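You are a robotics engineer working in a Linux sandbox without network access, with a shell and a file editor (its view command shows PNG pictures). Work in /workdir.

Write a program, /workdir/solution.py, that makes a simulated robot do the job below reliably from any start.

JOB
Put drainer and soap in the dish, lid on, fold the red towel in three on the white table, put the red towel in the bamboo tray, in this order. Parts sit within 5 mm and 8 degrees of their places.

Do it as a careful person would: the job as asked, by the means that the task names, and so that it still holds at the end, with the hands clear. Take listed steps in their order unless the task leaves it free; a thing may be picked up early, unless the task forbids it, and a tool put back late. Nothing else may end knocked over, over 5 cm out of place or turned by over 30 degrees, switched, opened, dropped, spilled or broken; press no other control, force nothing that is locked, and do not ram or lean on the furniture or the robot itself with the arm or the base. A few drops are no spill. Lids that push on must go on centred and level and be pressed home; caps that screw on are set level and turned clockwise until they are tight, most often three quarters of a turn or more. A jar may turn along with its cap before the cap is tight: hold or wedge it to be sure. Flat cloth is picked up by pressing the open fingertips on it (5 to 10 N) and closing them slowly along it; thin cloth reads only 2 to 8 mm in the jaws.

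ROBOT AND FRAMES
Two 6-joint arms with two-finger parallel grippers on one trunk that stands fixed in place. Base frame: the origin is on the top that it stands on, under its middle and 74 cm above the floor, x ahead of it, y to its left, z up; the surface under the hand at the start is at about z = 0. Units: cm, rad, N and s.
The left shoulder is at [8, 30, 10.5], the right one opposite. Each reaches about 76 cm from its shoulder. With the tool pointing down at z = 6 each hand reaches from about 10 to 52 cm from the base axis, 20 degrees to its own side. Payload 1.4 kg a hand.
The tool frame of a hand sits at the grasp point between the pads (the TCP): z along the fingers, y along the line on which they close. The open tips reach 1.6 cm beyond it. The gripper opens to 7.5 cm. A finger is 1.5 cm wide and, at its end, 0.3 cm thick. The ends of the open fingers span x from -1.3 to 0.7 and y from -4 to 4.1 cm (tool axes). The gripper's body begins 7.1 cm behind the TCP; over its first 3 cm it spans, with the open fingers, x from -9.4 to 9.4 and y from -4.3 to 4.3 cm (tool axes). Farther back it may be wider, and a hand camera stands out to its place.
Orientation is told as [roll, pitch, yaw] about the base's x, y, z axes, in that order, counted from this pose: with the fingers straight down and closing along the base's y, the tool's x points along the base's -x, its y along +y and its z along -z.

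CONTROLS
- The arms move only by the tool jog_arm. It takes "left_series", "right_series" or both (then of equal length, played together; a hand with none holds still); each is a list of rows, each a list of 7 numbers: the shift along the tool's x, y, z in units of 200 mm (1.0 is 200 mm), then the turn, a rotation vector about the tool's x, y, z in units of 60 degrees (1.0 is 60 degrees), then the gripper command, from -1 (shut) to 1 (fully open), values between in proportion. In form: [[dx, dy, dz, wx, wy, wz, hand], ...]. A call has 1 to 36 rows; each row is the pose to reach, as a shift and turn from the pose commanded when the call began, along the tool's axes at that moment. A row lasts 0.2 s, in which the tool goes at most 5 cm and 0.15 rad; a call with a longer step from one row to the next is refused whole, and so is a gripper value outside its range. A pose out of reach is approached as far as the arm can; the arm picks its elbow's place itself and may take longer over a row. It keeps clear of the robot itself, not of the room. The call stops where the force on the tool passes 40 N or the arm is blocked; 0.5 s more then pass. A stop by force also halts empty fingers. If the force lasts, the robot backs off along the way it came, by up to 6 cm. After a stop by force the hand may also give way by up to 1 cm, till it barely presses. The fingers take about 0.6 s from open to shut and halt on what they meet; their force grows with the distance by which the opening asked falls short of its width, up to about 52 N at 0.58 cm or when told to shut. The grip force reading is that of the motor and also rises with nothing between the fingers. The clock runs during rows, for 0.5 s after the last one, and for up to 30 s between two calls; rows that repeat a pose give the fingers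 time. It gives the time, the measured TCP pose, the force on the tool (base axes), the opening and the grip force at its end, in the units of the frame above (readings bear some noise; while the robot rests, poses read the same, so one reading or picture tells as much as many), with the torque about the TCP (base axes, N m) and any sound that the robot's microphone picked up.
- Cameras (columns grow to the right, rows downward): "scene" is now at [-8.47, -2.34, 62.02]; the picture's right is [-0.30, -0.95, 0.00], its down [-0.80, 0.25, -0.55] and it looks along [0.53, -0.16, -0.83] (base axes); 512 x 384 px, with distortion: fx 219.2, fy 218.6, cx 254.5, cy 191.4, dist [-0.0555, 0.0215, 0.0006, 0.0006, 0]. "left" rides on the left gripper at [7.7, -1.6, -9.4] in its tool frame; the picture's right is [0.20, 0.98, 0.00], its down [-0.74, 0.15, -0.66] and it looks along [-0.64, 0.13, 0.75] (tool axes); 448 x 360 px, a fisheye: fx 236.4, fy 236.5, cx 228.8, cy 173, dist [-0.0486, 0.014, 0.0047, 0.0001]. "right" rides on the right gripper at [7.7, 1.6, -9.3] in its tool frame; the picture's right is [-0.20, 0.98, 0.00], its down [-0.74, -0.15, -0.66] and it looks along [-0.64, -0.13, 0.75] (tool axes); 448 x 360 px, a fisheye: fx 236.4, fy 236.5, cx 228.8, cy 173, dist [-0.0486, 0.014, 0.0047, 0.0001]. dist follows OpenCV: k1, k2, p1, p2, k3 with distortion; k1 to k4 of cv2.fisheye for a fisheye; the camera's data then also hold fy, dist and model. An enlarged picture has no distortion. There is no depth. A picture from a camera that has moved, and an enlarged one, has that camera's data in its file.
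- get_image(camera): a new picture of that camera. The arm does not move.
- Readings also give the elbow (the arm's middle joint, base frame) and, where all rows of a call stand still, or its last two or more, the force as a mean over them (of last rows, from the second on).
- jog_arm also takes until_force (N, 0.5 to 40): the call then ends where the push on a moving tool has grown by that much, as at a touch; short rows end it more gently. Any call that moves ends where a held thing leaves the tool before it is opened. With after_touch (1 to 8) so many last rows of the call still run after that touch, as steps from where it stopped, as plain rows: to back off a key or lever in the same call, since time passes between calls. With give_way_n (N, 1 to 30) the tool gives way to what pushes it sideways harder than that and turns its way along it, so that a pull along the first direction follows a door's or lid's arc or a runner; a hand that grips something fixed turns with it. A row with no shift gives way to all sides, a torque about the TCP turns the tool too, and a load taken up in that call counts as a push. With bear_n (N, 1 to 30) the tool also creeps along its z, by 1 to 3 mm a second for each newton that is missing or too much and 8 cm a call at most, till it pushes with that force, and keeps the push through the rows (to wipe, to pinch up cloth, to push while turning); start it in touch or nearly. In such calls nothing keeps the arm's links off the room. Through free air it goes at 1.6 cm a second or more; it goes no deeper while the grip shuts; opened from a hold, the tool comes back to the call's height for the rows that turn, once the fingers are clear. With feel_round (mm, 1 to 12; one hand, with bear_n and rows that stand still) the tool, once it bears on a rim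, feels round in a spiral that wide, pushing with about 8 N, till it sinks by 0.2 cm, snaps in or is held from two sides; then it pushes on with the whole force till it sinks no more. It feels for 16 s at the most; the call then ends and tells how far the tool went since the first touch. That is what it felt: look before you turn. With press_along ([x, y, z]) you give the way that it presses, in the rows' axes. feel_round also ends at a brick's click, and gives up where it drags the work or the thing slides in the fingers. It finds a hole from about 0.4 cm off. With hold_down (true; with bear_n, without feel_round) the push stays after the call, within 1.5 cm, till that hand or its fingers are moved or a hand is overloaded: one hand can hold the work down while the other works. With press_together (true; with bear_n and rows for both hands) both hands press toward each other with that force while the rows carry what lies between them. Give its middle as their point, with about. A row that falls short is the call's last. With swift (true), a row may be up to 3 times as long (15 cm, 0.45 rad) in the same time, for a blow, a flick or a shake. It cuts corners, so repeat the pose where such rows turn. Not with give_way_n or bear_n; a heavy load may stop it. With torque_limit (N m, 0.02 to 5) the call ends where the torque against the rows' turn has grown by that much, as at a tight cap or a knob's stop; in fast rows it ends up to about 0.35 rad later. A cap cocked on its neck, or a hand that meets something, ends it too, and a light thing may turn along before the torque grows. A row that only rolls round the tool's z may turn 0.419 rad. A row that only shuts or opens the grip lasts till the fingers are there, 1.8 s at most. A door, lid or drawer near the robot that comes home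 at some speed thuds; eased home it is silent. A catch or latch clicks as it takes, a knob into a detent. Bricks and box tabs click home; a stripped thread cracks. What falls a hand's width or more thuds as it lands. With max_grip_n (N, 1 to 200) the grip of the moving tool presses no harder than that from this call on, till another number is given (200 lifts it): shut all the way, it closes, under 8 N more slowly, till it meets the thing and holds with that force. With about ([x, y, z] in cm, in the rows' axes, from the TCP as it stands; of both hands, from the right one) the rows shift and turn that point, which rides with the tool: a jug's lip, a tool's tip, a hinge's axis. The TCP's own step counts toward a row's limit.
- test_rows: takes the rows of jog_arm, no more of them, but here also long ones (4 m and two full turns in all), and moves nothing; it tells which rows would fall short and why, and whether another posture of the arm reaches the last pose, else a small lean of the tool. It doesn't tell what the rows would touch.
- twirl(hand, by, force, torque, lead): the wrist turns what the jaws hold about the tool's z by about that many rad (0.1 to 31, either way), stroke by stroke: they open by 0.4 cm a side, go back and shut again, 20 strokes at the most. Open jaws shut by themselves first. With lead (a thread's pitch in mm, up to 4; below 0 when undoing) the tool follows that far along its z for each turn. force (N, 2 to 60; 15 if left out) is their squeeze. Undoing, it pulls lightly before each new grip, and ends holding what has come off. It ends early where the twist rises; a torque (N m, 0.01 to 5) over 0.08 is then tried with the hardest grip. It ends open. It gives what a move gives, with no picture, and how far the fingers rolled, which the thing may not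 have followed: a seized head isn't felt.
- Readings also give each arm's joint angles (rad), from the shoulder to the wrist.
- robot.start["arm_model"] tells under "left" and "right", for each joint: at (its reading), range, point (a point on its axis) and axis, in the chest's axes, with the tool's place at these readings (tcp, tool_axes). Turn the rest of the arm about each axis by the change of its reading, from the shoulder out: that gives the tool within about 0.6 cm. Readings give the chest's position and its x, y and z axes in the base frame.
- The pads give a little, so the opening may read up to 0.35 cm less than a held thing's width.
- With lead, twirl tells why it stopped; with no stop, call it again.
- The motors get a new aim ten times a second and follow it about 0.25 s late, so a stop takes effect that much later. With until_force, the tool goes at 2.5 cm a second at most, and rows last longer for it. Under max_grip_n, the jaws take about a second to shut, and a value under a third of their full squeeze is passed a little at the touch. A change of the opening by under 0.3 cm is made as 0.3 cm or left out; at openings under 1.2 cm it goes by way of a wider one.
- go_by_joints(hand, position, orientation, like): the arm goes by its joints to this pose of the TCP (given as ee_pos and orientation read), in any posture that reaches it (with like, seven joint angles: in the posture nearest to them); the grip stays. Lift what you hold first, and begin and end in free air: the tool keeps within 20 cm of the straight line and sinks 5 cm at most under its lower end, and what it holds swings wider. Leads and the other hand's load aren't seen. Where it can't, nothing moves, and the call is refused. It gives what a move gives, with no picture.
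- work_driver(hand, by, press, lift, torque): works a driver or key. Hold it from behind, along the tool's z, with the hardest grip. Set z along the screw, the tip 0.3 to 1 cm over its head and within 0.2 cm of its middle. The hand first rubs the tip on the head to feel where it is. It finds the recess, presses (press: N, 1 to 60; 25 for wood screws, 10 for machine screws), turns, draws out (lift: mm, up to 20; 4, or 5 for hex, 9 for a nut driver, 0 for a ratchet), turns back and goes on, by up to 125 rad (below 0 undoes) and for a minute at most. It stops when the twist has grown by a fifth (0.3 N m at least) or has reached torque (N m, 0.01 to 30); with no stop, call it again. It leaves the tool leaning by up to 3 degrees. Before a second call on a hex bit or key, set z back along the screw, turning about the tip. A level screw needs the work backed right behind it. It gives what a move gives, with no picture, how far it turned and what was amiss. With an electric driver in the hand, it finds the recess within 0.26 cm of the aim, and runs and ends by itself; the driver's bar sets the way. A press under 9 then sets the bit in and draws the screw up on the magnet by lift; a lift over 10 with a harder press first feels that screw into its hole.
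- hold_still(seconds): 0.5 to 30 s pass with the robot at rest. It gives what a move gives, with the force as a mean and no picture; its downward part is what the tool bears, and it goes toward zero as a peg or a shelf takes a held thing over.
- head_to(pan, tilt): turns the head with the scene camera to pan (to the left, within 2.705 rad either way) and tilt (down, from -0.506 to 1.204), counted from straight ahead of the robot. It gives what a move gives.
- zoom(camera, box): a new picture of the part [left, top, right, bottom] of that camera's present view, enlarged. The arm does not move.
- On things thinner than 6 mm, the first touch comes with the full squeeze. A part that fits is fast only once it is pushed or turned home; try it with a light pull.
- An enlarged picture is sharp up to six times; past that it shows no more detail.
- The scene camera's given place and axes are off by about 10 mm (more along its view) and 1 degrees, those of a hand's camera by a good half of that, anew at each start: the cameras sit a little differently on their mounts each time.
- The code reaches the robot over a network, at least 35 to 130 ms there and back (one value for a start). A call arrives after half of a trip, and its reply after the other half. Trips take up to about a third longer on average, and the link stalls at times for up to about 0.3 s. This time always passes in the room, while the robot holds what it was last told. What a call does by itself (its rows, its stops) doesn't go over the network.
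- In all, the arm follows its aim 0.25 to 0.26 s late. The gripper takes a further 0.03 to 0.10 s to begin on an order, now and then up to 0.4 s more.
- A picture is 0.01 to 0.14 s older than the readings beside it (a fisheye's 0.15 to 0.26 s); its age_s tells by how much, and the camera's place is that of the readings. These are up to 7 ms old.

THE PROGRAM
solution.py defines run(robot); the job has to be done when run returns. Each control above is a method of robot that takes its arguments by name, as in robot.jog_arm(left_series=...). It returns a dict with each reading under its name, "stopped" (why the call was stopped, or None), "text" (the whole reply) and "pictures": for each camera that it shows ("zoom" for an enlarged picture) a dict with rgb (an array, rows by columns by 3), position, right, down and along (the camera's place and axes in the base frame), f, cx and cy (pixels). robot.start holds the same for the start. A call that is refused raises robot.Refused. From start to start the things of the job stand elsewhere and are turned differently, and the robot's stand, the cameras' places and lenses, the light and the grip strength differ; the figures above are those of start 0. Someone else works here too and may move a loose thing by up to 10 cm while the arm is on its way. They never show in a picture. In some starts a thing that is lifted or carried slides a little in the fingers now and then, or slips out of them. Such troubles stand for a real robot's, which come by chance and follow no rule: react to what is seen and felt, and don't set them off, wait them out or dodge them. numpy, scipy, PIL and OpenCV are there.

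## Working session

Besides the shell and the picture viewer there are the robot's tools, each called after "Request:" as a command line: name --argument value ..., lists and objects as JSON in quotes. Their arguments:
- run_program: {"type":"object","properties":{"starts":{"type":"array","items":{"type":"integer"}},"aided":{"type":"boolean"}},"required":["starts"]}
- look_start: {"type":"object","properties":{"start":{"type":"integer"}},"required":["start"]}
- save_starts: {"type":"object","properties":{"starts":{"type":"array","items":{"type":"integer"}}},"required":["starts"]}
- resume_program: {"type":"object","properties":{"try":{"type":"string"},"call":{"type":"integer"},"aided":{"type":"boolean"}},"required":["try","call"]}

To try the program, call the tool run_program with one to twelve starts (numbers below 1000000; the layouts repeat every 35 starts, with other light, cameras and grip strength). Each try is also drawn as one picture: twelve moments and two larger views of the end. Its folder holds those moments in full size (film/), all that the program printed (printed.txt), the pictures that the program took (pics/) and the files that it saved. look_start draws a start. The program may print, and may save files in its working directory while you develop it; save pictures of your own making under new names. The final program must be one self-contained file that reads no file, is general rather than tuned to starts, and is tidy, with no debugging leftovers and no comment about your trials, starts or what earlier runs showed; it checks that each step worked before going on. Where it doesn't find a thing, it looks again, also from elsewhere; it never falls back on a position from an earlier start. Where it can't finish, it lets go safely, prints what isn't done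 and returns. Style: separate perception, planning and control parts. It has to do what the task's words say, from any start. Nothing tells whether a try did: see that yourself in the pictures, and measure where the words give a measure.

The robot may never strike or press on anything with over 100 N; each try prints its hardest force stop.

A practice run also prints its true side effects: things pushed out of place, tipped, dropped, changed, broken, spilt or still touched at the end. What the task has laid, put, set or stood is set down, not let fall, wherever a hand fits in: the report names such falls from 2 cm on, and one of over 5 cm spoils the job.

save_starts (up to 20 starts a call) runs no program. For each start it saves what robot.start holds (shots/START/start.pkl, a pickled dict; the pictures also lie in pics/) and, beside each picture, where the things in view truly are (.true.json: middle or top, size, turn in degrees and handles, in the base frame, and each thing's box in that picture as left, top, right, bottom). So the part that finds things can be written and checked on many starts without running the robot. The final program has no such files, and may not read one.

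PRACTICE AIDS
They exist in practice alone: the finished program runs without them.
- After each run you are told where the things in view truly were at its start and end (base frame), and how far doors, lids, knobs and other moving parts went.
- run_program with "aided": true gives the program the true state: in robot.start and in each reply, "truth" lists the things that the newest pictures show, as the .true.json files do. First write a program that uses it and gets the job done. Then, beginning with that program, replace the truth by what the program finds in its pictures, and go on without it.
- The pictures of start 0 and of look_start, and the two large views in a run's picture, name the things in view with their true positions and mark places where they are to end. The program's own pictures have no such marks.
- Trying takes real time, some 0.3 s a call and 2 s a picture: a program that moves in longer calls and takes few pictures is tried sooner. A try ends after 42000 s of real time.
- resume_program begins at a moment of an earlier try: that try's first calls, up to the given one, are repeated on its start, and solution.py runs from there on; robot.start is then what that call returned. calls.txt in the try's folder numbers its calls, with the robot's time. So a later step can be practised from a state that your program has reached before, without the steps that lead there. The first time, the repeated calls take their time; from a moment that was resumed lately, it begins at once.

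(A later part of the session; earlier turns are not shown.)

```bash
cd /workdir && cat dev/src/40_percep.py dev/src/42_things.py
```

```text
# ======================================================================================================================
# Perception: cameras and colours
# ======================================================================================================================

@dataclass
class View:
    """A picture with its camera.

    The columns of `axes` are the picture's right, its down and the line of sight; `hidden` marks the robot itself.
    """
    rgb: np.ndarray
    position: np.ndarray
    axes: np.ndarray
    matrix: np.ndarray
    distortion: np.ndarray
    fisheye: bool
    hidden: np.ndarray = False

    @classmethod
    def of(cls, picture):
        matrix = np.array([[picture["f"], 0, picture["cx"]], [0, picture.get("fy", picture["f"]), picture["cy"]],
                           [0, 0, 1.0]])
        axes = Rotation.from_matrix(np.array([picture["right"], picture["down"], picture["along"]]).T).as_matrix()
        return cls(np.asarray(picture["rgb"]), np.array(picture["position"], float), axes, matrix,
                   np.array(picture.get("dist", np.zeros(5)), float), picture.get("model") == "fisheye")

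    def moved(self, correction):
        """The same picture from a camera that is shifted and turned by six numbers in its own axes."""
        return replace(self, position=self.position + self.axes @ correction[:3],
                       axes=self.axes @ rotation_matrix(correction[3:]))

    def project(self, points):
        local = (np.asarray(points, float) - self.position) @ self.axes
        across = np.maximum(np.hypot(local[..., 0], local[..., 1]), 1e-9)
        if self.fisheye:
            angle = np.arctan2(across, local[..., 2])
            flat = local[..., :2] * (angle * np.polyval([*self.distortion[::-1], 1], angle ** 2) / across)[..., None]
        else:
            k1, k2, p1, p2, k3 = self.distortion
            x, y = np.moveaxis(local[..., :2] / np.maximum(local[..., 2:], 1e-3), -1, 0)
            r2 = x * x + y * y
            gain = np.polyval([k3, k2, k1, 1], np.minimum(r2, 3.0))
            flat = np.stack([x * gain + 2 * p1 * x * y + p2 * (r2 + 2 * x * x),
                             y * gain + 2 * p2 * x * y + p1 * (r2 + 2 * y * y)], -1)
        return flat * self.matrix[[0, 1], [0, 1]] + self.matrix[:2, 2]

    def rays(self, pixels):
        pixels = np.asarray(pixels, float)
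        flat = (pixels - self.matrix[:2, 2]) / self.matrix[[0, 1], [0, 1]]
        if self.fisheye:
            angle = radius = np.maximum(np.linalg.norm(flat, axis=-1, keepdims=True), 1e-9)
            for _ in range(6):
                angle = radius / np.polyval([*self.distortion[::-1], 1], angle ** 2)
            local = np.concatenate([flat / radius * np.sin(angle), np.cos(angle)], -1)
        else:
            if self.distortion.any():
                flat = cv2.undistortPoints(pixels.reshape(-1, 1, 2), self.matrix, self.distortion).reshape(flat.shape)
            local = unit(at_height(flat, 1.0))
        return local @ self.axes.T

    def on_plane(self, pixels, height):
        """Where the pixels' rays meet the level plane at this height."""
        rays = self.rays(pixels)
        return self.position + rays * ((height - self.position[2]) / np.minimum(rays[..., 2], -1e-3))[..., None]

    def sees(self, points, border=2):
        pixels = self.project(points)
        ahead = (np.asarray(points, float) - self.position) @ self.axes[:, 2] > 0.5
        return ahead & np.all((pixels >= border) & (pixels < np.array(self.rgb.shape[1::-1]) - 1 - border), -1)


def sample(image, pixels):
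    """Interpolated values of an image at an array of pixel places."""
    pixels = np.asarray(pixels, np.float32)
    grid = pixels.reshape(-1, pixels.shape[-2], 2) if pixels.ndim > 1 else pixels.reshape(1, 1, 2)
    values = cv2.remap(image, grid, None, cv2.INTER_LINEAR, borderMode=cv2.BORDER_REPLICATE)
    return values.reshape(pixels.shape[:-1] + image.shape[2:])


def scale_at(view, point):
    """Pixels to a centimetre."""
    return np.linalg.norm(view.project(point + 0.1 * view.axes[:, 0]) - view.project(point)) * 10


def hull_mask(view, groups, margin=0.0):
    """The pixels inside the convex hull of any of these groups of pixels, or within a margin of it."""
    mask = np.zeros(view.rgb.shape[:2], np.uint8)
    for pixels in groups:
        hull = cv2.convexHull(np.clip(np.round(pixels), -4000, 4000).astype(np.int32).reshape(-1, 2))
        cv2.fillPoly(mask, [hull], 1)
        cv2.polylines(mask, [hull], True, 1, 1 + int(2 * margin))
    return mask.astype(bool)


# Each material's hue, how far that may stray (degrees), and its least saturation in the shade and in glare.
COLOURS = {"red": (6, 14, 0.38, 0.32), "wood": (35, 13, 0.29, 0.16), "teal": (160, 48, 0.12, 0.12),
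           "purple": (276, 42, 0.12, 0.12), "leaf": (150, 40, 0.25, 0.25)}
FINGERTIP = np.array([0.48, 0.17, 1.6])
FINGER = np.array([[0.55, 0, 1.6], [0.55, 0.35, 1.6], [-0.6, 0, 1.6], [0.6, 0, -1], [-1.3, 0, -1], [0.5, 2.4, -5],
                   [0.5, 2.6, -7], [0.3, 0, -7], [-4, 0, -7], [-4, 2.6, -7], [-0.3, 1.3, -2]])
PLATE_HOLES = np.array([[4, 21, 0.1], [8, 21, 0.1], [4, 25, 0.1], [8, 25, 0.1], [4, 35, 0.1], [4, 39, 0.1]])


def white_point(rgb):
    """The colour of the bright, nearly grey surfaces in a picture, with a mean of one."""
    pixels = rgb[::3, ::3].reshape(-1, 3).astype(np.float32)
    high, low = pixels.max(1), pixels.min(1)
    pixels = pixels[(high < 250) & (low > 0.55 * high) & (low > 40)]
    if len(pixels) < 200:
        return None
    pixels = pixels[pixels.sum(1) >= np.percentile(pixels.sum(1), 60)]
    return np.median(pixels / pixels.mean(1, keepdims=True), 0)


def balanced(rgb, white):
    """The picture as floats without its colour cast; burnt-out pixels stay white."""
    rgb = rgb.astype(np.float32)
    burnt = np.clip((rgb.max(-1, keepdims=True) - 240) / 15, 0, 1) * (rgb.min(-1, keepdims=True) > 190)
    return (rgb / white * (1 - burnt) + rgb.max(-1, keepdims=True) * burnt).astype(np.float32) / 255


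def colour_strength(rgb, material):
    """How much each pixel looks like the material, from 0 to 1."""
    hue, spread, *saturations = COLOURS[material]
    hsv = cv2.cvtColor(cv2.GaussianBlur(rgb, (0, 0), 0.8), cv2.COLOR_RGB2HSV)
    saturation = np.interp(hsv[..., 2], (0.55, 0.85), saturations).astype(np.float32)
    by_hue = 0.5 + (spread - np.abs(wrap(hsv[..., 0] - hue, 360))) / (0.6 * spread)
    by_saturation = 0.5 + (hsv[..., 1] - saturation) / np.minimum(1.2 * saturation, 0.2)
    by_chroma = hsv[..., 1] * hsv[..., 2] / 0.045 - 0.5
    return np.clip(np.minimum(np.minimum(by_hue, by_saturation), by_chroma), 0, 1)


def colour_mask(rgb, material):
    return colour_strength(rgb, material) > 0.5


def fingertips(pose, opening):
    """The two corners of the fingers that stand out farthest in the hand's own picture."""
    return pose[0] + (FINGERTIP + [0, opening / 2, 0]) * [[1, -1, 1], [1, 1, 1]] @ pose[1].T


def find_fingertip(brightness, guess):
    """The apex of the dark finger that reaches up to about this pixel, or None where the contrast is poor."""
    zoom, (left, top) = 4, np.round(guess).astype(int) - (28, 24)
    window = cv2.resize(brightness[top:top + 64, left:left + 56], None, fx=zoom, fy=zoom, interpolation=cv2.INTER_CUBIC)
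    dark, bright = np.percentile(window, 6), np.percentile(window[:40 * zoom], 30)
    if bright < 1.7 * dark + 0.06:
        return None
    labels, _ = ndimage.label(window < (1.2 * dark + 0.8 * bright) / 2)
    at_foot = np.bincount(labels[-1], minlength=2)[1:]
    rows, columns = np.nonzero(labels == at_foot.argmax() + 1)
    if not at_foot.any() or rows.min() == 0:
        return None
    apex = rows < rows.min() + 2 * zoom
    return (np.array([columns[apex].mean(), rows.min()]) + 0.5) / zoom - 0.5 + (left, top)


def mount_correction(view, tips, brightness):
    """The shift of a hand's camera that puts the fingertips where its picture shows them, or None."""
    found = [find_fingertip(brightness, pixel) for pixel in view.project(tips)]
    if any(pixel is None for pixel in found):
        return None
    spread = np.array([0.3, 0.3, 0.75, 0.008, 0.008, 0.008])
    fit = least_squares(lambda x: np.append((view.moved(x * spread).project(tips) - found).ravel() / 0.5, x), np.zeros(6))
    return fit.x * spread if fit.cost < 14 else None


def find_holes(view, holes):
    """Pairs of a base plate's hole and the pixel at which a close-up shows it."""
    brightness = cv2.GaussianBlur(view.rgb.max(-1), (0, 0), 1.0)
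    size = np.linalg.norm(view.project(holes[0] + [0, 0.55, 0]) - view.project(holes[0]))
    plate = cv2.morphologyEx(brightness, cv2.MORPH_OPEN, np.ones((int(2 * size), int(2 * size))))
    table = np.percentile(brightness, 80)
    labels, count = ndimage.label((brightness - plate > 0.35 * (table - plate)) & (plate < 0.62 * table))
    spots = []
    for index, box in enumerate(ndimage.find_objects(labels), 1):
        rows, columns = np.nonzero(labels[box] == index)
        extent = np.array([np.ptp(columns), np.ptp(rows)]) + 1
        if extent.min() > 0.7 * size and extent.max() < 1.5 * size and len(rows) > 0.65 * extent.prod():
            spots.append((columns.mean() + box[1].start, rows.mean() + box[0].start))
    if not spots:
        return []
    offsets = np.array(spots)[None] - view.project(holes)[:, None]
    misses = np.linalg.norm(offsets[None] - offsets.reshape(-1, 1, 1, 2), axis=-1)
    votes = (misses.min(2) < 1.2 * size).sum(1) - np.linalg.norm(offsets.reshape(-1, 2), axis=1) / (7 * size)
    misses = misses[votes.argmax()]
    return [(hole, spots[row.argmin()]) for hole, row in zip(holes, misses) if row.min() < 1.2 * size]


def scene_correction(whole, close_ups):
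    """The shift of the scene camera that puts the holes of the base plates where the close-ups show them, or None."""
    holes, pixels = [], []
    for hand, view in close_ups.items():
        found = find_holes(view, PLATE_HOLES * [1, SIDE[hand], 1])
        if len(found) < 3:
            return None
        holes += [hole for hole, _ in found]
        pixels += [whole.project(view.on_plane(pixel, 0.0)) for _, pixel in found]
    spread = np.array([0.6, 0.6, 0.9, 0.011, 0.011, 0.011])
    holes, pixels = np.array(holes), np.array(pixels)
    while len(holes) >= 6:
        fit = least_squares(lambda x: np.append((whole.moved(x * spread).project(holes) - pixels).ravel() / 0.08, x),
                            np.zeros(6))
        misses = np.linalg.norm(fit.fun[:-6].reshape(-1, 2), axis=1)
        if misses.max() < 4:
            return fit.x * spread
        holes, pixels = np.delete(holes, misses.argmax(), 0), np.delete(pixels, misses.argmax(), 0)
    return None


def robot_mask(view, camera, arms):
    """The part of a picture that the robot hides."""
    if camera in HANDS:
        fingers = [placed((FINGER + [0, arms.width(camera) / 2, 0]) * [1, side, 1], arms.pose(camera)) for side in (-1, 1)]
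        unlit = ndimage.binary_opening(view.rgb.max(-1) < 0.1, iterations=4)
        return hull_mask(view, [view.project(finger) for finger in fingers], 3) | ndimage.binary_dilation(unlit, iterations=4)
    groups = []
    for hand in HANDS:
        for centre, radius in list(zip(*arm_spheres(hand, arms.joints(hand), arms.width(hand))))[5:]:
            ray = unit(centre - view.position)
            if ray @ view.axes[:, 2] > 0.5:
                across = unit(np.cross(ray, view.axes[:, 1]))
                ring = direction(np.arange(0, 6.2, 0.52)) @ np.stack([across, np.cross(ray, across)])
                groups.append(view.project(centre + radius * ring))
    return hull_mask(view, groups)


class Eyes:
    """Takes pictures, and gives them free of colour cast and with the cameras' places corrected."""

    def __init__(self, arms):
        self.arms = arms
        self.white = {camera: np.ones(3) for camera in ("scene", *HANDS)}
        self.correction = {camera: np.zeros(6) for camera in self.white}
        self.mounts = {hand: [] for hand in HANDS}
        for camera, picture in arms.reading.get("pictures", {}).items():
            self.develop(camera, picture)

    def develop(self, camera, picture):
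        view = View.of(picture)
        white = white_point(view.rgb)
        if white is not None:
            self.white[camera] = white
        view.rgb = balanced(view.rgb, self.white[camera])
        if camera in HANDS and self.arms.opening[camera] == OPEN and len(self.mounts[camera]) < 5:
            tips = fingertips(self.arms.pose(camera), self.arms.width(camera))
            mount = mount_correction(view, tips, view.rgb.max(-1))
            if mount is not None:
                self.mounts[camera].append(mount)
                self.correction[camera] = np.median(self.mounts[camera], 0)
        return self.corrected(camera, view)

    def corrected(self, camera, view):
        view = view.moved(self.correction[camera])
        return replace(view, hidden=robot_mask(view, camera, self.arms))

    def look(self, camera):
        return self.develop(camera, self.arms.call("get_image", camera=camera)["pictures"][camera])

    def enlarge(self, camera, whole, points):
        """A close-up that holds these points; `whole` is a picture of that camera from where it is now."""
        pixels = whole.project(np.reshape(points, (-1, 3)))
        frame = np.array(whole.rgb.shape[1::-1], float)
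        size = frame * np.clip((np.ptp(pixels, axis=0) / frame).max(), 1 / 6, 0.98)
        corner = np.clip((pixels.min(0) + pixels.max(0) - size) / 2, 0, frame - size - 0.01)
        reply = self.arms.call("zoom", camera=camera, box=[float(value) for value in (*corner, *(corner + size))])
        view = View.of(reply["pictures"]["zoom"])
        view.rgb = balanced(view.rgb, self.white[camera])
        return self.corrected(camera, view)

    def calibrate_scene(self):
        """Corrects the scene camera's place by the base plates, which have to be in view."""
        self.correction["scene"] = np.zeros(6)
        whole = self.look("scene")
        plates = {hand: self.enlarge("scene", whole, arm_base(hand) + [[-6, -13, 0], [6, 13, 0]]) for hand in HANDS}
        correction = scene_correction(whole, plates)
        if correction is not None:
            self.correction["scene"] = correction
        return correction is not None
# ======================================================================================================================
# Perception: rigid things
# ======================================================================================================================

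def rounded_ring(half_length, half_width, radius, height):
    angles = np.radians(np.arange(0, 91, 15)[None] + np.arange(0, 360, 90)[:, None])
    corners = np.array([[1, 1], [-1, 1], [-1, -1], [1, -1]]) * (half_length - radius, half_width - radius)
    return at_height((corners[:, None] + radius * direction(angles)).reshape(-1, 2), height)


def bulged_ring(half_length, half_width, power, height):
    rays = direction(np.radians(np.arange(0, 360, 7.5)))
    return at_height(rays / np.linalg.norm(rays, power, axis=1, keepdims=True) * (half_length, half_width), height)


class Shape:
    """A thing as the convex hull of some rings. Its origin is the middle of its foot, and x runs along its length.

    Below `mirrors` its sides show the table rather than their own colour.
    """

    def __init__(self, name, material, height, rings, mirrors=-1.0):
        self.name, self.material, self.height, self.mirrors = name, material, height, mirrors
        self.points = np.concatenate(rings)
        self.half = self.points[:, :2].max(0)


DISH = Shape("dish", "teal", 1.3, [bulged_ring(6.17, 4.56, 4.9, 0.1), bulged_ring(6.2, 4.59, 4.9, 0.3),
                                   rounded_ring(5.05, 3.45, 1.65, 1.2)])
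DRAINER = Shape("drainer", "wood", 1.3, [rounded_ring(4.2, 2.6, 0.1, height) for height in (0.55, 1.3)])
SOAP = Shape("soap", "purple", 1.9, [rounded_ring(3.1 - inset, 2.0 - inset, 0.6 - inset, height)
                                     for inset, height in ((0.3, 0.08), (0, 0.55), (0, 1.35), (0.3, 1.82))])
LID = Shape("lid", "teal", 6.3, [rounded_ring(5.67 - inset, 4.07 - inset, 2.1 - inset, height)
                                 for inset, height in ((0, 0), (0, 3.6), (0.13, 4.0), (0.6, 4.2))], mirrors=3.0)
TRAY = Shape("tray", "wood", 2.8, [rounded_ring(18.5 - inset, 12.5 - inset, 1.6 - inset, height)
                                   for inset, height in ((0.2, 0), (0, 0.4), (0, 2.6), (0.2, 2.8))])
TABLE_HALF = np.array([69.0, 35.0])
SEAT = {DRAINER: 0.6, SOAP: 1.9, LID: 0.5}


def outline(view, shape, pose, count=96):
    """Evenly spaced points of the thing's outline as this camera sees it, in the thing's own frame."""
    rays = placed(shape.points, pose) - view.position
    along = unit(rays.mean(0))
    right = unit(np.cross(view.axes[:, 1], along))
    flat = rays @ np.stack([right, np.cross(along, right)], 1) / (rays @ along)[:, None]
    hull = cv2.convexHull(flat.astype(np.float32), returnPoints=False)[:, 0]
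    hull = np.append(hull, hull[0])
    length = np.append(0, np.cumsum(np.linalg.norm(np.diff(flat[hull], axis=0), axis=1)))
    marks = np.linspace(0, length[-1], count, endpoint=False)
    return np.stack([np.interp(marks, length, column) for column in shape.points[hull].T], 1)


def silhouette(view, shape, pose, margin=0.0):
    pixels = view.project(placed(outline(view, shape, pose, 48), pose))
    return hull_mask(view, [pixels], margin * scale_at(view, pose[0]))


def material_map(view, shape):
    """Where the picture shows the thing's material, with its slots filled in."""
    strength = colour_strength(view.rgb, shape.material)
    if shape is DRAINER:
        slot = int(0.45 * view.matrix[0, 0] / (view.position[2] / max(-view.axes[2, 2], 0.6))) | 1
        strength = cv2.morphologyEx(strength, cv2.MORPH_CLOSE, cv2.getStructuringElement(cv2.MORPH_ELLIPSE, (slot + 2,) * 2))
    return strength


def edges_near(rgb, strength, hidden, pixels, reach):
    """For the points of an outline: the outward normal, the edge's place, whether there is one, and whether that is unknown.

    The edge is the steepest change of colour close to where the material ends.
    """
    outward = -normal(unit(np.roll(pixels, -1, 0) - np.roll(pixels, 1, 0)))
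    along = np.linspace(-1.4, 1.4, 57) * reach
    places = pixels[:, None] + outward[:, None] * along[:, None]
    step = along[1] - along[0]
    blur = max(1.0 / step, 1.0)
    profile = sample(strength, places)
    fall = -ndimage.gaussian_filter1d(profile, blur, axis=1, order=1) * blur * 2.5
    beyond = np.maximum.accumulate(ndimage.uniform_filter1d(profile, 5, axis=1)[:, ::-1], 1)[:, ::-1]
    beyond = beyond[:, np.minimum(np.arange(57) + int(3 * blur) + 2, 56)]
    best = (fall * (1.05 - beyond) * (np.abs(along) <= reach)).argmax(1)
    change = np.linalg.norm(ndimage.gaussian_filter1d(sample(rgb, places), blur, axis=1, order=1), axis=-1)
    weight = ((change + 1e-4) * np.exp(-((along - along[best, None]) / max(2.5, step)) ** 2)) ** 6
    edges = pixels + outward * (weight @ along / weight.sum(1))[:, None]
    inside = np.all((edges > 3) & (edges < np.array(strength.shape[::-1]) - 4), 1)
    found, within = fall[np.arange(len(pixels)), best] > 0.2, sample(rgb, pixels - 3 * outward)
    washed_out = ~found & ((within.min(-1) > 0.93) | (within.max(-1) < 0.17))
    return outward, edges, found, (sample(hidden, edges) > 0.1) | (sample(hidden, pixels) > 0.1) | ~inside | washed_out


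def shifted(pose, change):
    return pose[0] + change[:3], rotation_matrix(change[3:]) @ pose[1]


ON_TABLE = np.array([5, 5, 1e-3, 1e-4, 1e-4, 1])


def fit_outline(view, shape, pose, spread=ON_TABLE, hidden=False, reaches=(1.2, 0.6, 0.3, 0.25)):
    """The pose near this one in which the outline lies on the picture's edges.

    Also gives the share of the outline's visible part that agrees, and the share of it that is visible. Glare eats
    into glazed things, so on them an edge well inside the outline counts for little.
    """
    strength, hidden = material_map(view, shape), (view.hidden | hidden).astype(np.float32)
    change, glare = np.zeros(6), 2.0 if shape.material == "teal" else 50.0
    for reach in reaches:
        now = shifted(pose, change * spread)
        points = outline(view, shape, now)
        scale = scale_at(view, now[0])
        outward, edges, found, unknown = edges_near(view.rgb, strength, hidden, view.project(placed(points, now)),
                                                    max(reach * scale, 2.5))
        unknown |= points[:, 2] < shape.mirrors
        found, noise = found & ~unknown, max(0.03, 0.006 * shape.half[0]) * scale + 0.5

        def misses(x):
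            return ((view.project(placed(points, shifted(pose, x * spread))) - edges) * outward).sum(1)

        def costs(x):
            error = misses(x)[found] / (noise + 0.25 * (reach - reaches[-1]) * scale)
            error = np.where(error > 0, glare * np.tanh(error / glare), error)
            return np.append(np.sign(error) * np.sqrt(np.log1p(error ** 2)) * 0.6, x)

        change = least_squares(costs, change, method="lm", diff_step=1e-4, xtol=1e-4).x
    agrees = found & (np.abs(misses(change)) < 2 * noise)
    return shifted(pose, change * spread), agrees.sum() / max((~unknown).sum(), 1), (~unknown).mean()


def search_outline(view, shape, pose, reach, turns=(0.0,), hidden=False):
    """The pose, slid sideways by up to `reach` and turned, whose outline best parts the material from what is round it."""
    strength, known = material_map(view, shape), (~(view.hidden | hidden)).astype(np.float32)
    band = 0.09 * shape.half[0] + 0.1
    slides = at_height(square_grid((0, 0), reach, band * 0.8).reshape(-1, 2), 0.0)
    best = (-np.inf, pose)
    for turn in turns:
        turned = (pose[0], turn_about(2, turn) @ pose[1])
        points = outline(view, shape, turned, 40)
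        pixels = view.project(placed(points, turned))
        outward = -normal(unit(np.roll(pixels, -1, 0) - np.roll(pixels, 1, 0))) * band * scale_at(view, pose[0])
        keep = points[:, 2] >= shape.mirrors
        pixels = view.project(placed(points[keep], turned) + slides[:, None])
        inner, outer = pixels - outward[keep], pixels + outward[keep]
        weight = sample(known, inner) * sample(known, outer)
        scores = ((sample(strength, inner) - sample(strength, outer)) * weight).sum(1) / (weight.sum(1) + 20)
        if scores.max() > best[0]:
            best = (scores.max(), (pose[0] + slides[scores.argmax()], turned[1]))
    return best[1], best[0]


def find_table(view):
    """The pose of the table top: the rectangle that is brighter than its surroundings all along its edge."""
    length, width = (2 * TABLE_HALF).astype(int)
    white = np.log(view.rgb.min(-1) + 0.05)
    known = (view.rgb.max(-1) > 0.15) & ~colour_mask(view.rgb, "red") & ~colour_mask(view.rgb, "teal")
    best = (-np.inf, None)
    for yaw in np.radians(np.arange(0, 180, 1.0)):
        grid = placed(at_height(square_grid((0, 0), 120, 1.0), 0.0), standing((25, 10), yaw))
        pixels = view.project(grid)
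        values, seen = sample(white, pixels), sample(known.astype(np.float32), pixels) * view.sees(grid)
        score = 0.0
        for axis, span, gap in ((0, length, width), (1, width, length)):
            rise = np.clip(np.roll(values, -1, axis) - np.roll(values, 1, axis), -0.25, 0.25)
            rise *= np.roll(seen, -1, axis) * np.roll(seen, 1, axis)
            rise = ndimage.uniform_filter1d(rise, span, 1 - axis, mode="constant") * span
            score += ndimage.shift(rise, np.eye(2)[axis] * gap / 2, order=0)
            score -= ndimage.shift(rise, -np.eye(2)[axis] * gap / 2, order=0)
        if score.max() > best[0]:
            best = (score.max(), standing(grid.reshape(-1, 3)[score.argmax()], yaw))
    return best[1]


def table_margin(table, points):
    """How far inside the table's edge the points are."""
    local = (np.asarray(points, float)[..., :2] - table[0][:2]) @ table[1][:2, :2]
    return (TABLE_HALF - np.abs(local)).min(-1)


def patches(view, table, material, size, height, without=False):
    """The places on the table where most of a material lies within about `size`, the best first."""
    grid = at_height(square_grid((35, 10), 85, 0.5), height)
    strength = colour_strength(view.rgb, material) * ~(view.hidden | without)
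    amount = sample(strength.astype(np.float32), view.project(grid)) * view.sees(grid) * (table_margin(table, grid) > -1)
    amount = cv2.GaussianBlur(amount, (0, 0), size)
    peaks = (amount == ndimage.maximum_filter(amount, int(3 * size) | 1)) & (amount > 0.1)
    return grid[peaks][np.argsort(-amount[peaks])][:, :2]
```

```bash
cd /workdir && cat dev/src/44_scene.py dev/src/45_towel.py dev/src/50_plan.py
```

```text
# ======================================================================================================================
# Perception: the scene
# ======================================================================================================================

ALL_TURNS = np.radians(np.arange(0, 180, 10))
IN_AIR = np.array([1.5, 1.5, 1.0, 0.05, 0.05, 0.1])
FIRST_SIGHT = np.array([1.5, 1.5, 0.45, 0.03, 0.03, 0.1])
NEXT_SIGHT = np.array([1.0, 1.0, 0.15, 0.02, 0.02, 0.05])
REVISITED = np.array([0.6, 0.6, 0.12, 0.008, 0.008, 0.03])
IN_HAND = np.array([0.5, 0.5, 0.4, 0.04, 0.04, 0.05])


@dataclass
class Scene:
    """What is known of the table top: the things' poses, other tall things, and points of the towel with its height."""
    table: tuple
    poses: dict = field(default_factory=dict)
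    clutter: list = field(default_factory=list)
    cloth: np.ndarray = field(default_factory=lambda: np.zeros((0, 3)))

    def rest_height(self, shape, xy):
        in_dish = shape in SEAT and DISH in self.poses and distance(xy, self.poses[DISH][0]) < 2.5
        return SEAT[shape] if in_dish else 0.0

    def seat(self, shape):
        """Where a part belongs."""
        return raised(self.poses[DISH], SEAT[shape])

    def seat_error(self, shape):
        """How a part is off its place: in x, in y and in its turn."""
        pose, seat = self.poses[shape], self.seat(shape)
        return np.append((pose[0] - seat[0])[:2], wrap(yaw_of(pose) - yaw_of(seat), np.pi))

    def over_dish(self, shape):
        return distance(self.poses[shape][0], self.poses[DISH][0]) < 5


def confusing(view, shape, poses):
    """The part of a picture in which other things cover this one's outline or blend with it."""
    mask = np.zeros(view.rgb.shape[:2], bool)
    for other, pose in poses.items():
        above = shape in poses and pose[0][2] + other.height > poses[shape][0][2] + shape.height + 0.2
        if other is not shape and (above or other.material == shape.material) and view.sees(pose[0], -200):
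            mask |= silhouette(view, other, pose, 0.25)
    return mask


def around(pose, shape, margin):
    return placed(shape.points * (1 + margin / np.append(shape.half, shape.height)), pose)


def fit_on_table(view, shape, pose, scene, reach, turns):
    hidden = confusing(view, shape, {**scene.poses, shape: pose})
    pose, _ = search_outline(view, shape, pose, reach, turns, hidden)
    pose = standing(pose[0], yaw_of(pose), scene.rest_height(shape, pose[0]))
    reaches = (2.0, 1.0, 0.6) if shape is TRAY else (0.9, 0.5, 0.3, 0.25)
    pose, agrees, visible = fit_outline(view, shape, pose, ON_TABLE, hidden, reaches)
    return standing(pose[0], yaw_of(pose), pose[0][2]), agrees * min(visible / 0.2, 1)


def find_thing(eyes, camera, whole, shape, scene):
    """Looks for a thing where it was last seen, then wherever its colour shows. Gives its pose, or None."""
    sure, best = 0.88 if shape.material == "teal" else 0.7, (None, 0.5)
    if shape in scene.poses:
        last = scene.poses[shape]
        last = standing(last[0], yaw_of(last), scene.rest_height(shape, last[0]))
        view = eyes.enlarge(camera, whole, around(last, shape, 2.5))
        best = max(best, fit_on_table(view, shape, last, scene, 1.0, (-0.12, 0.0, 0.12)), key=lambda fit: fit[1])
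    others = {other: pose for other, pose in scene.poses.items() if other.material == shape.material}
    size = 16 if shape is TRAY else 5
    for xy in patches(whole, scene.table, shape.material, size, 1.0, confusing(whole, shape, others))[:4]:
        if best[1] > sure:
            break
        guess = standing(xy, 0.0, scene.rest_height(shape, xy))
        view = eyes.enlarge(camera, whole, at_height(square_grid(xy, shape.half[0] + 5, 2), 1.0))
        best = max(best, fit_on_table(view, shape, guess, scene, 0.25 * size + 2.5, ALL_TURNS), key=lambda fit: fit[1])
    note('found', shape.name, best[1], best[0] and best[0][0])
    return best[0]


def find_clutter(view, scene):
    """Places of greenish things other than the dish and its lid."""
    known = [pose[0] for shape, pose in scene.poses.items() if shape.material == "teal"]
    return [xy for xy in patches(view, scene.table, "leaf", 5, 6.0) if all(distance(xy, place) > 11 for place in known)]


def cloth_points(view, table):
    """Points that cover the towel, with a guess at its height: low near its outline, higher within."""
    grid, strength = square_grid((35, 10), 75, 1.0), colour_strength(view.rgb, "red")
    levels = np.array([sample(strength, view.project(at_height(grid, z))) > 0.5 for z in np.arange(0.3, 6, 1.0)])
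    red = ndimage.binary_opening(levels[0] & view.sees(at_height(grid, 0)) & (table_margin(table, grid) > -8))
    height = np.minimum(1.2 * ndimage.distance_transform_edt(red), np.cumprod(levels, 0).sum(0))
    return at_height(grid, height)[::2, ::2][red[::2, ::2]]


def fit_by_hand(view, shape, poses, reach, spread=IN_AIR):
    """The pose of a thing in a hand's picture, as the arm's readings place it.

    It is searched for within `reach` of where it is expected. With no reach, a thing that hardly shows is taken to be
    there.
    """
    hidden = confusing(view, shape, poses) | ndimage.binary_dilation(colour_mask(view.rgb, "red"), iterations=3)
    pose = search_outline(view, shape, poses[shape], reach, (-0.1, 0.0, 0.1), hidden)[0] if reach else poses[shape]
    pose, agrees, visible = fit_outline(view, shape, pose, spread, hidden, (0.9, 0.5, 0.3, 0.25))
    note('fit', shape.name, agrees, visible, pose[0] - poses[shape][0], np.degrees(rotation_vector(pose[1] @ poses[shape][1].T)))
    keep_fit(view, shape, pose, hidden)
    if visible < 0.16 and not reach:
        return poses[shape]
    if visible < 0.16 or agrees < (0.5 if reach else 0.3):
        raise Failed(f"the {shape.name} is not where it should be")
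    return pose


def seating_error(view, shape, dish):
    """How a hand's picture shows a part to be off its place in x, in y and in its turn; None if it is not down."""
    part = fit_by_hand(view, shape, {DISH: dish, shape: compose(dish, standing((0, 0), 0.0, SEAT[shape]))}, 0.0, IN_HAND)
    dish = fit_by_hand(view, DISH, {DISH: dish, shape: part}, 0.0, REVISITED)
    offset, rot = compose(inverted(dish), part)
    note('SITS', shape.name, offset, np.degrees(np.arccos(rot[2, 2])), 'true', truth_error(shape))
    if (offset[2] - SEAT[shape]) / 0.5 + np.arccos(rot[2, 2]) / 0.09 > (1.2 if shape is LID else 3.0):
        return None
    return np.append((turn_about(2, yaw_of(dish)) @ offset)[:2], wrap(heading(rot[:, 0]), np.pi))
# ======================================================================================================================
# Perception: the towel
# ======================================================================================================================

CLOTH = 0.3
WIDTH, LENGTH = 30.0, 45.3


def cloth_map(view, grid, height):
    """For points of a level plane: 1 where the picture shows the towel, -1 where something bright, else 0."""
    red = colour_mask(view.rgb, "red")
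    brightness = view.rgb.max(-1)
    limit = np.where(ndimage.maximum_filter(view.hidden | np.zeros_like(red), 41), 0.3, 0.15)
    unknown = ndimage.binary_dilation(~red & (brightness < limit * np.percentile(brightness, 90)), iterations=1)
    signs = np.where(red, 1.0, np.where(unknown, 0.0, -1.0)).astype(np.float32)
    points = at_height(grid, height)
    return sample(signs, view.project(points)) * view.sees(points).astype(np.float32)


def find_corner(view, guess, inward, height=CLOTH, reach=3.0):
    """The towel's corner near a guess: its tip, the heading that halves it and how well a wedge fits there (0 to 1)."""
    radius = 3.2

    def best_wedge(centre, reach, step, middles, spreads):
        grid, offsets = square_grid(centre, reach + radius, step), square_grid((0, 0), radius, step)
        signs, out = cloth_map(view, grid, height), np.linalg.norm(offsets, axis=-1)
        fits = []
        for middle, spread in itertools.product(middles, spreads):
            beyond = np.abs(wrap(heading(offsets) - middle)) - spread
            band = (out < radius) & (out * np.sin(np.minimum(np.abs(beyond), np.pi / 2)) < 0.9)
            inside, outside = band & (beyond < 0), band & (beyond > 0)
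            wedge = (inside / inside.sum() - outside / outside.sum()).astype(np.float32) / 2
            _, score, _, (column, row) = cv2.minMaxLoc(cv2.matchTemplate(signs, wedge, cv2.TM_CCORR))
            fits.append((grid[row + len(offsets) // 2, column + len(offsets) // 2], middle, score))
        return max(fits, key=lambda fit: fit[2])

    tip, middle, _ = best_wedge(guess, reach, 0.2, inward + np.radians(np.arange(-36, 37, 9)), np.radians([38, 45]))
    return best_wedge(tip, 0.6, 0.1, middle + np.radians([-6, -3, 0, 3, 6]), np.radians([36, 41, 45, 50]))


@dataclass
class Corner:
    """A point of the towel's outline that juts out. `inward` halves it; `quality` is 1 for a flat, square corner."""
    tip: np.ndarray
    inward: float
    quality: float = 1.0
    index: int = 0


class Towel:
    """The lying towel as one picture shows it: its outline (anticlockwise, in even steps) and its corners."""

    STEP, GRAIN = 0.5, 0.25

    def __init__(self, view, near, height=CLOTH):
        grid = square_grid(near, 40, self.GRAIN)
        red = ndimage.binary_fill_holes(ndimage.binary_closing(cloth_map(view, grid, height) > 0, iterations=2))
        contours, _ = cv2.findContours(ndimage.binary_opening(red).astype(np.uint8), cv2.RETR_EXTERNAL, cv2.CHAIN_APPROX_NONE)
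        contour = max(contours, key=cv2.contourArea, default=None)
        self.area = 0.0 if contour is None else cv2.contourArea(contour) * self.GRAIN ** 2
        if self.area < 60:
            raise Failed("the towel does not show")
        cells = ndimage.gaussian_filter1d(contour[::-1, 0].astype(float), 1.0, axis=0, mode="wrap")
        length = np.append(0, np.cumsum(np.linalg.norm(np.diff(cells, axis=0), axis=1))) * self.GRAIN
        cells = np.stack([np.interp(np.arange(0, length[-1], self.STEP), length, column) for column in cells.T], 1)
        self.outline = grid[0, 0] + cells * self.GRAIN
        self.middle = grid[red].mean(0)
        inner = ndimage.binary_erosion(red, iterations=3)
        shade = np.log(sample(view.rgb[..., 0].copy(), view.project(at_height(grid, height))) + 0.03)
        slope = ndimage.gaussian_gradient_magnitude(shade, 1.0) / self.GRAIN
        self.inside, self.creases = grid[inner], np.clip(slope[inner] / 0.3, 0, 1)
        self.corners = self.find_corners()

    def creased(self, points, reach):
        """How creased the cloth is within reach of these points, from 0 to 1."""
        near = distance(self.inside[:, None], np.reshape(points, (-1, 2))).min(1) < reach
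        return self.creases[near].mean() if near.any() else 1.0

    def stretch(self, first, last):
        """The part of the outline that leads from one index to another."""
        return self.outline[(first + np.arange((last - first) % len(self.outline) + 1)) % len(self.outline)]

    def find_corners(self, span=8):
        ahead, behind = (unit(np.roll(self.outline, by, 0) - self.outline) for by in (-span, span))
        angle = (heading(behind) - heading(ahead)) % (2 * np.pi)
        corners = []
        for index in np.flatnonzero((angle == ndimage.minimum_filter1d(angle, 2 * span, mode="wrap")) & (angle < 2.5)):
            sides = self.stretch(index + 2, index + span), self.stretch(index - span, index - 2)[::-1]
            first, second = (heading(side[-1] - side[0]) for side in sides)
            spread, tip = (second - first) % (2 * np.pi), self.outline[index]
            flaws = [(spread - np.pi / 2) / 0.7, (angle[index] - spread) / 0.6, self.creased(tip, 4.5) / 0.6]
            corners.append(Corner(tip, heading(ahead[index]) + angle[index] / 2, np.exp(-np.dot(flaws, flaws)), index))
        return corners

    def likely_edges(self):
        """Pairs of corners that may be the two ends of a short edge, the likeliest first."""
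        rated = []
        for first, second in itertools.permutations(self.corners, 2):
            edge, apart = self.stretch(first.index, second.index), distance(first.tip, second.tip)
            if 13 < apart < WIDTH + 3 and len(edge) < len(self.outline) / 2:
                score = first.quality + second.quality + max(first.quality, second.quality) + 2 * apart / WIDTH
                score -= 2 * self.creased(edge[::4], 3.0) + max(len(edge) * self.STEP - WIDTH - 3, 0) / 6
                rated.append((score, first, second))
        return [pair for _, *pair in sorted(rated, key=lambda entry: -entry[0])]

    def open_edges(self):
        """The short edges that lie straight and flat with both their corners."""
        edges = []
        for first, second in self.likely_edges():
            along = unit(second.tip - first.tip)
            bow = np.abs((self.stretch(first.index, second.index) - first.tip) @ normal(along)).max()
            skew = max(abs(wrap(first.inward - heading(along) - np.pi / 4)), abs(wrap(second.inward - heading(-along) + np.pi / 4)))
            if distance(first.tip, second.tip) > WIDTH - 2.6 and bow < 2.0 and skew < 0.3 and min(first.quality, second.quality) > 0.6:
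                edges.append((first, second))
        return edges

    def box(self):
        """The least rectangle round the towel: its middle, the heading of its length, its length and its width."""
        middle, size, degrees = cv2.minAreaRect(self.outline.astype(np.float32))
        return np.array(middle), np.radians(degrees) + (size[0] < size[1]) * np.pi / 2, max(size), min(size)

    def is_stack(self):
        _, _, length, width = self.box()
        return abs(length - WIDTH - 1) < 3.5 and abs(width - LENGTH / 3 - 2) < 3.5 and self.area > 0.83 * length * width

    def outside(self, tray):
        """The share of the towel that lies outside the tray."""
        local = placed(at_height(self.inside, 0.0), inverted(tray))[:, :2]
        return np.any(np.abs(local) > TRAY.half, 1).mean()


def seen_twice(near, near_eye, far, far_eye, highest):
    """Where a point is that a near and a far camera place differently on the table, since it stands up from there."""
    near_slope, far_slope = ((place - eye[:2]) / eye[2] for place, eye in ((near, near_eye), (far, far_eye)))
    apart = near_slope - far_slope
    return near - near_slope * np.clip((near - far) @ apart / (apart @ apart + 0.16), 0, highest)


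def find_end(view, end, reach=3.0):
    """The middle of the folded towel's end in a hand's picture, and how clearly it shows (0 to 1)."""
    ahead, across = np.meshgrid(np.arange(-reach - 1, reach + 1.01, 0.1), np.arange(-2.5, 2.6, 0.25))
    signs = cloth_map(view, at_site(np.append(end.tip, end.inward + np.pi), ahead, across), 0.5)
    profile = signs.sum(0) / (np.abs(signs).sum(0) + 1)
    fall = np.convolve(profile, np.append(-np.ones(10), np.ones(10)) / 20, "valid")
    return end.tip - (ahead[0, 10 + fall.argmax()] - 0.05) * direction(end.inward), fall.max()


def lower_edge(view, site, reach):
    """The site of the edge that trails on the table under the hanging towel, or None if it does not lie straight."""
    found = [find_corner(view, at_site(site, 0, SIDE[hand] * WIDTH / 2), site[2] - SIDE[hand] * np.pi / 4, reach=reach) for hand in HANDS]
    (left, _, left_score), (right, _, right_score) = found
    note('lower edge', site, site_between(left, right), distance(left, right), left_score, right_score)
    straight = min(left_score, right_score) > 0.78 and abs(distance(left, right) - WIDTH + 0.5) < 2.2
    return site_between(left, right) if straight else None


# ======================================================================================================================
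# Planning
# ======================================================================================================================

class Obstacles:
    """What stands on the table, as upright blocks: x, y, yaw, half length, half width, corner radius and height."""

    def __init__(self, scene, without=()):
        rows = [(*xy, 0, 6, 6, 6, 12) for xy in scene.clutter]
        rows += [(x, y, 0, 1.3, 1.3, 1.3, z) for x, y, z in scene.cloth]
        for shape, pose in scene.poses.items():
            if shape not in without:
                x, y, z = pose[0]
                rows.append((x, y, yaw_of(pose), *shape.half, 0.2 * shape.half.min(), z + shape.points[:, 2].max()))
                rows.append((x, y, 0, 1, 1, 1, z + shape.height))
        along = scene.table[1][:2, 0]
        along = along * np.sign(along @ (scene.poses[TRAY][0] - scene.table[0])[:2] if TRAY in scene.poses else along[1])
        rows.append((*(scene.table[0][:2] + along * (TABLE_HALF[0] + 50)), heading(along), 51, 150, 1, 200))
        self.blocks = np.array(rows, float)

    def gap(self, centres, radii):
        """The least gap between the blocks and a set of spheres, or each of an array of such sets."""
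        x, y, yaw, half_length, half_width, radius, height = self.blocks.T
        dx, dy = centres[..., :1] - x, centres[..., 1:2] - y
        along = np.abs(dx * np.cos(yaw) + dy * np.sin(yaw)) - half_length + radius
        across = np.abs(dy * np.cos(yaw) - dx * np.sin(yaw)) - half_width + radius
        side = np.hypot(np.maximum(along, 0), np.maximum(across, 0)) + np.minimum(np.maximum(along, across), 0) - radius
        top = centres[..., 2:] - height
        apart = np.hypot(np.maximum(side, 0), np.maximum(top, 0)) + np.minimum(np.maximum(side, top), 0)
        return (apart.min(-1) - radii).min(-1)

    def arm_gap(self, hand, joints, opening):
        """The least gap between an arm and the blocks, the robot itself or, but for the fingers, the table."""
        centres, radii = arm_spheres(hand, joints, opening)
        table = (centres[..., 7:-6, 2] - radii[7:-6]).min(-1)
        return np.minimum(np.minimum(self.gap(centres[..., 7:, :], radii[7:]), table), own_gap((centres, radii)))

    def clearance(self, hand, poses, opening, room=0.08):
        """The arm's least gap for each of an array of tool poses; negative for those that are out of reach."""
        joints = inverse(hand, *poses)
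        in_reach, gaps = joint_room(joints) > room, np.full(joints.shape[:-1], -1.0)
        gaps[in_reach] = self.arm_gap(hand, joints[in_reach], opening)
        return gaps


def other_hand(hand):
    return HANDS[1 - HANDS.index(hand)]


RAISED = np.array([PARKED[1:5], [0.0, 1.45, 1.2, np.pi / 2], [0.45, 1.1, 0.95, np.pi / 2]])


def joint_path(hand, start, goal, opening, obstacles, other):
    """The shortest of a few ways through free air, as closely spaced joint angles, or None."""
    def vias(joints):
        above = [reaching(hand, raised(forward(hand, joints), by), 0.6) for by in (5, 12)]
        return [via for via in above if via is not None] + [np.array([joints[0], *high, joints[5]]) for high in RAISED]

    ways = [[start, *first, *second, goal] for first in [[], *zip(vias(start))] for second in [[], *zip(vias(goal))]]
    for way in sorted(ways, key=lambda way: np.linalg.norm(np.diff(way, axis=0), axis=1).sum()):
        path = np.vstack([start, resample(way, (np.abs(np.diff(way, axis=0)).max(1) / 0.04).astype(int) + 1)])
        spheres = arm_spheres(hand, path, opening)
        tips = spheres[0][:, -2:]
        gaps = np.min([obstacles.arm_gap(hand, path, opening), sphere_gap(spheres, other), tips[..., 2].min(1)], 0)
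        gone = np.append(0, np.cumsum(np.linalg.norm(np.diff(tips[:, 0], axis=0), axis=1)))
        if np.all(gaps >= np.minimum(np.minimum(gaps[0] + 0.15 * gone, gaps[-1] + 0.15 * (gone[-1] - gone)) - 0.4, 2.5)):
            return path
    return None


def rows_needed(hand, path):
    """For each point of a path of joint angles, how many rows it takes to get there."""
    tcps, rots = forward(hand, path)
    turns = np.linalg.norm(rotation_vector(np.swapaxes(rots[:-1], 1, 2) @ rots[1:]), axis=1)
    shifts = np.linalg.norm(np.diff(tcps, axis=0), axis=1)
    return np.append(0, np.cumsum(np.maximum(np.maximum(turns / Arms.ROW_TURN, shifts / Arms.ROW_SHIFT), 1e-6))) * 1.06


def spread_over(hand, path, count):
    """So many points of a path of joint angles, equally far apart in rows."""
    rows = rows_needed(hand, path)
    return np.stack([np.interp(np.linspace(0, rows[-1], count + 1)[1:], rows, column) for column in path.T], 1)


def resample(corners, counts):
    """Points along a polyline, so many to each leg; the first corner is left out."""
    corners = np.array(corners, float)
    return np.concatenate([np.linspace(a, b, n + 1)[1:] for a, b, n in zip(corners, corners[1:], counts)])
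```

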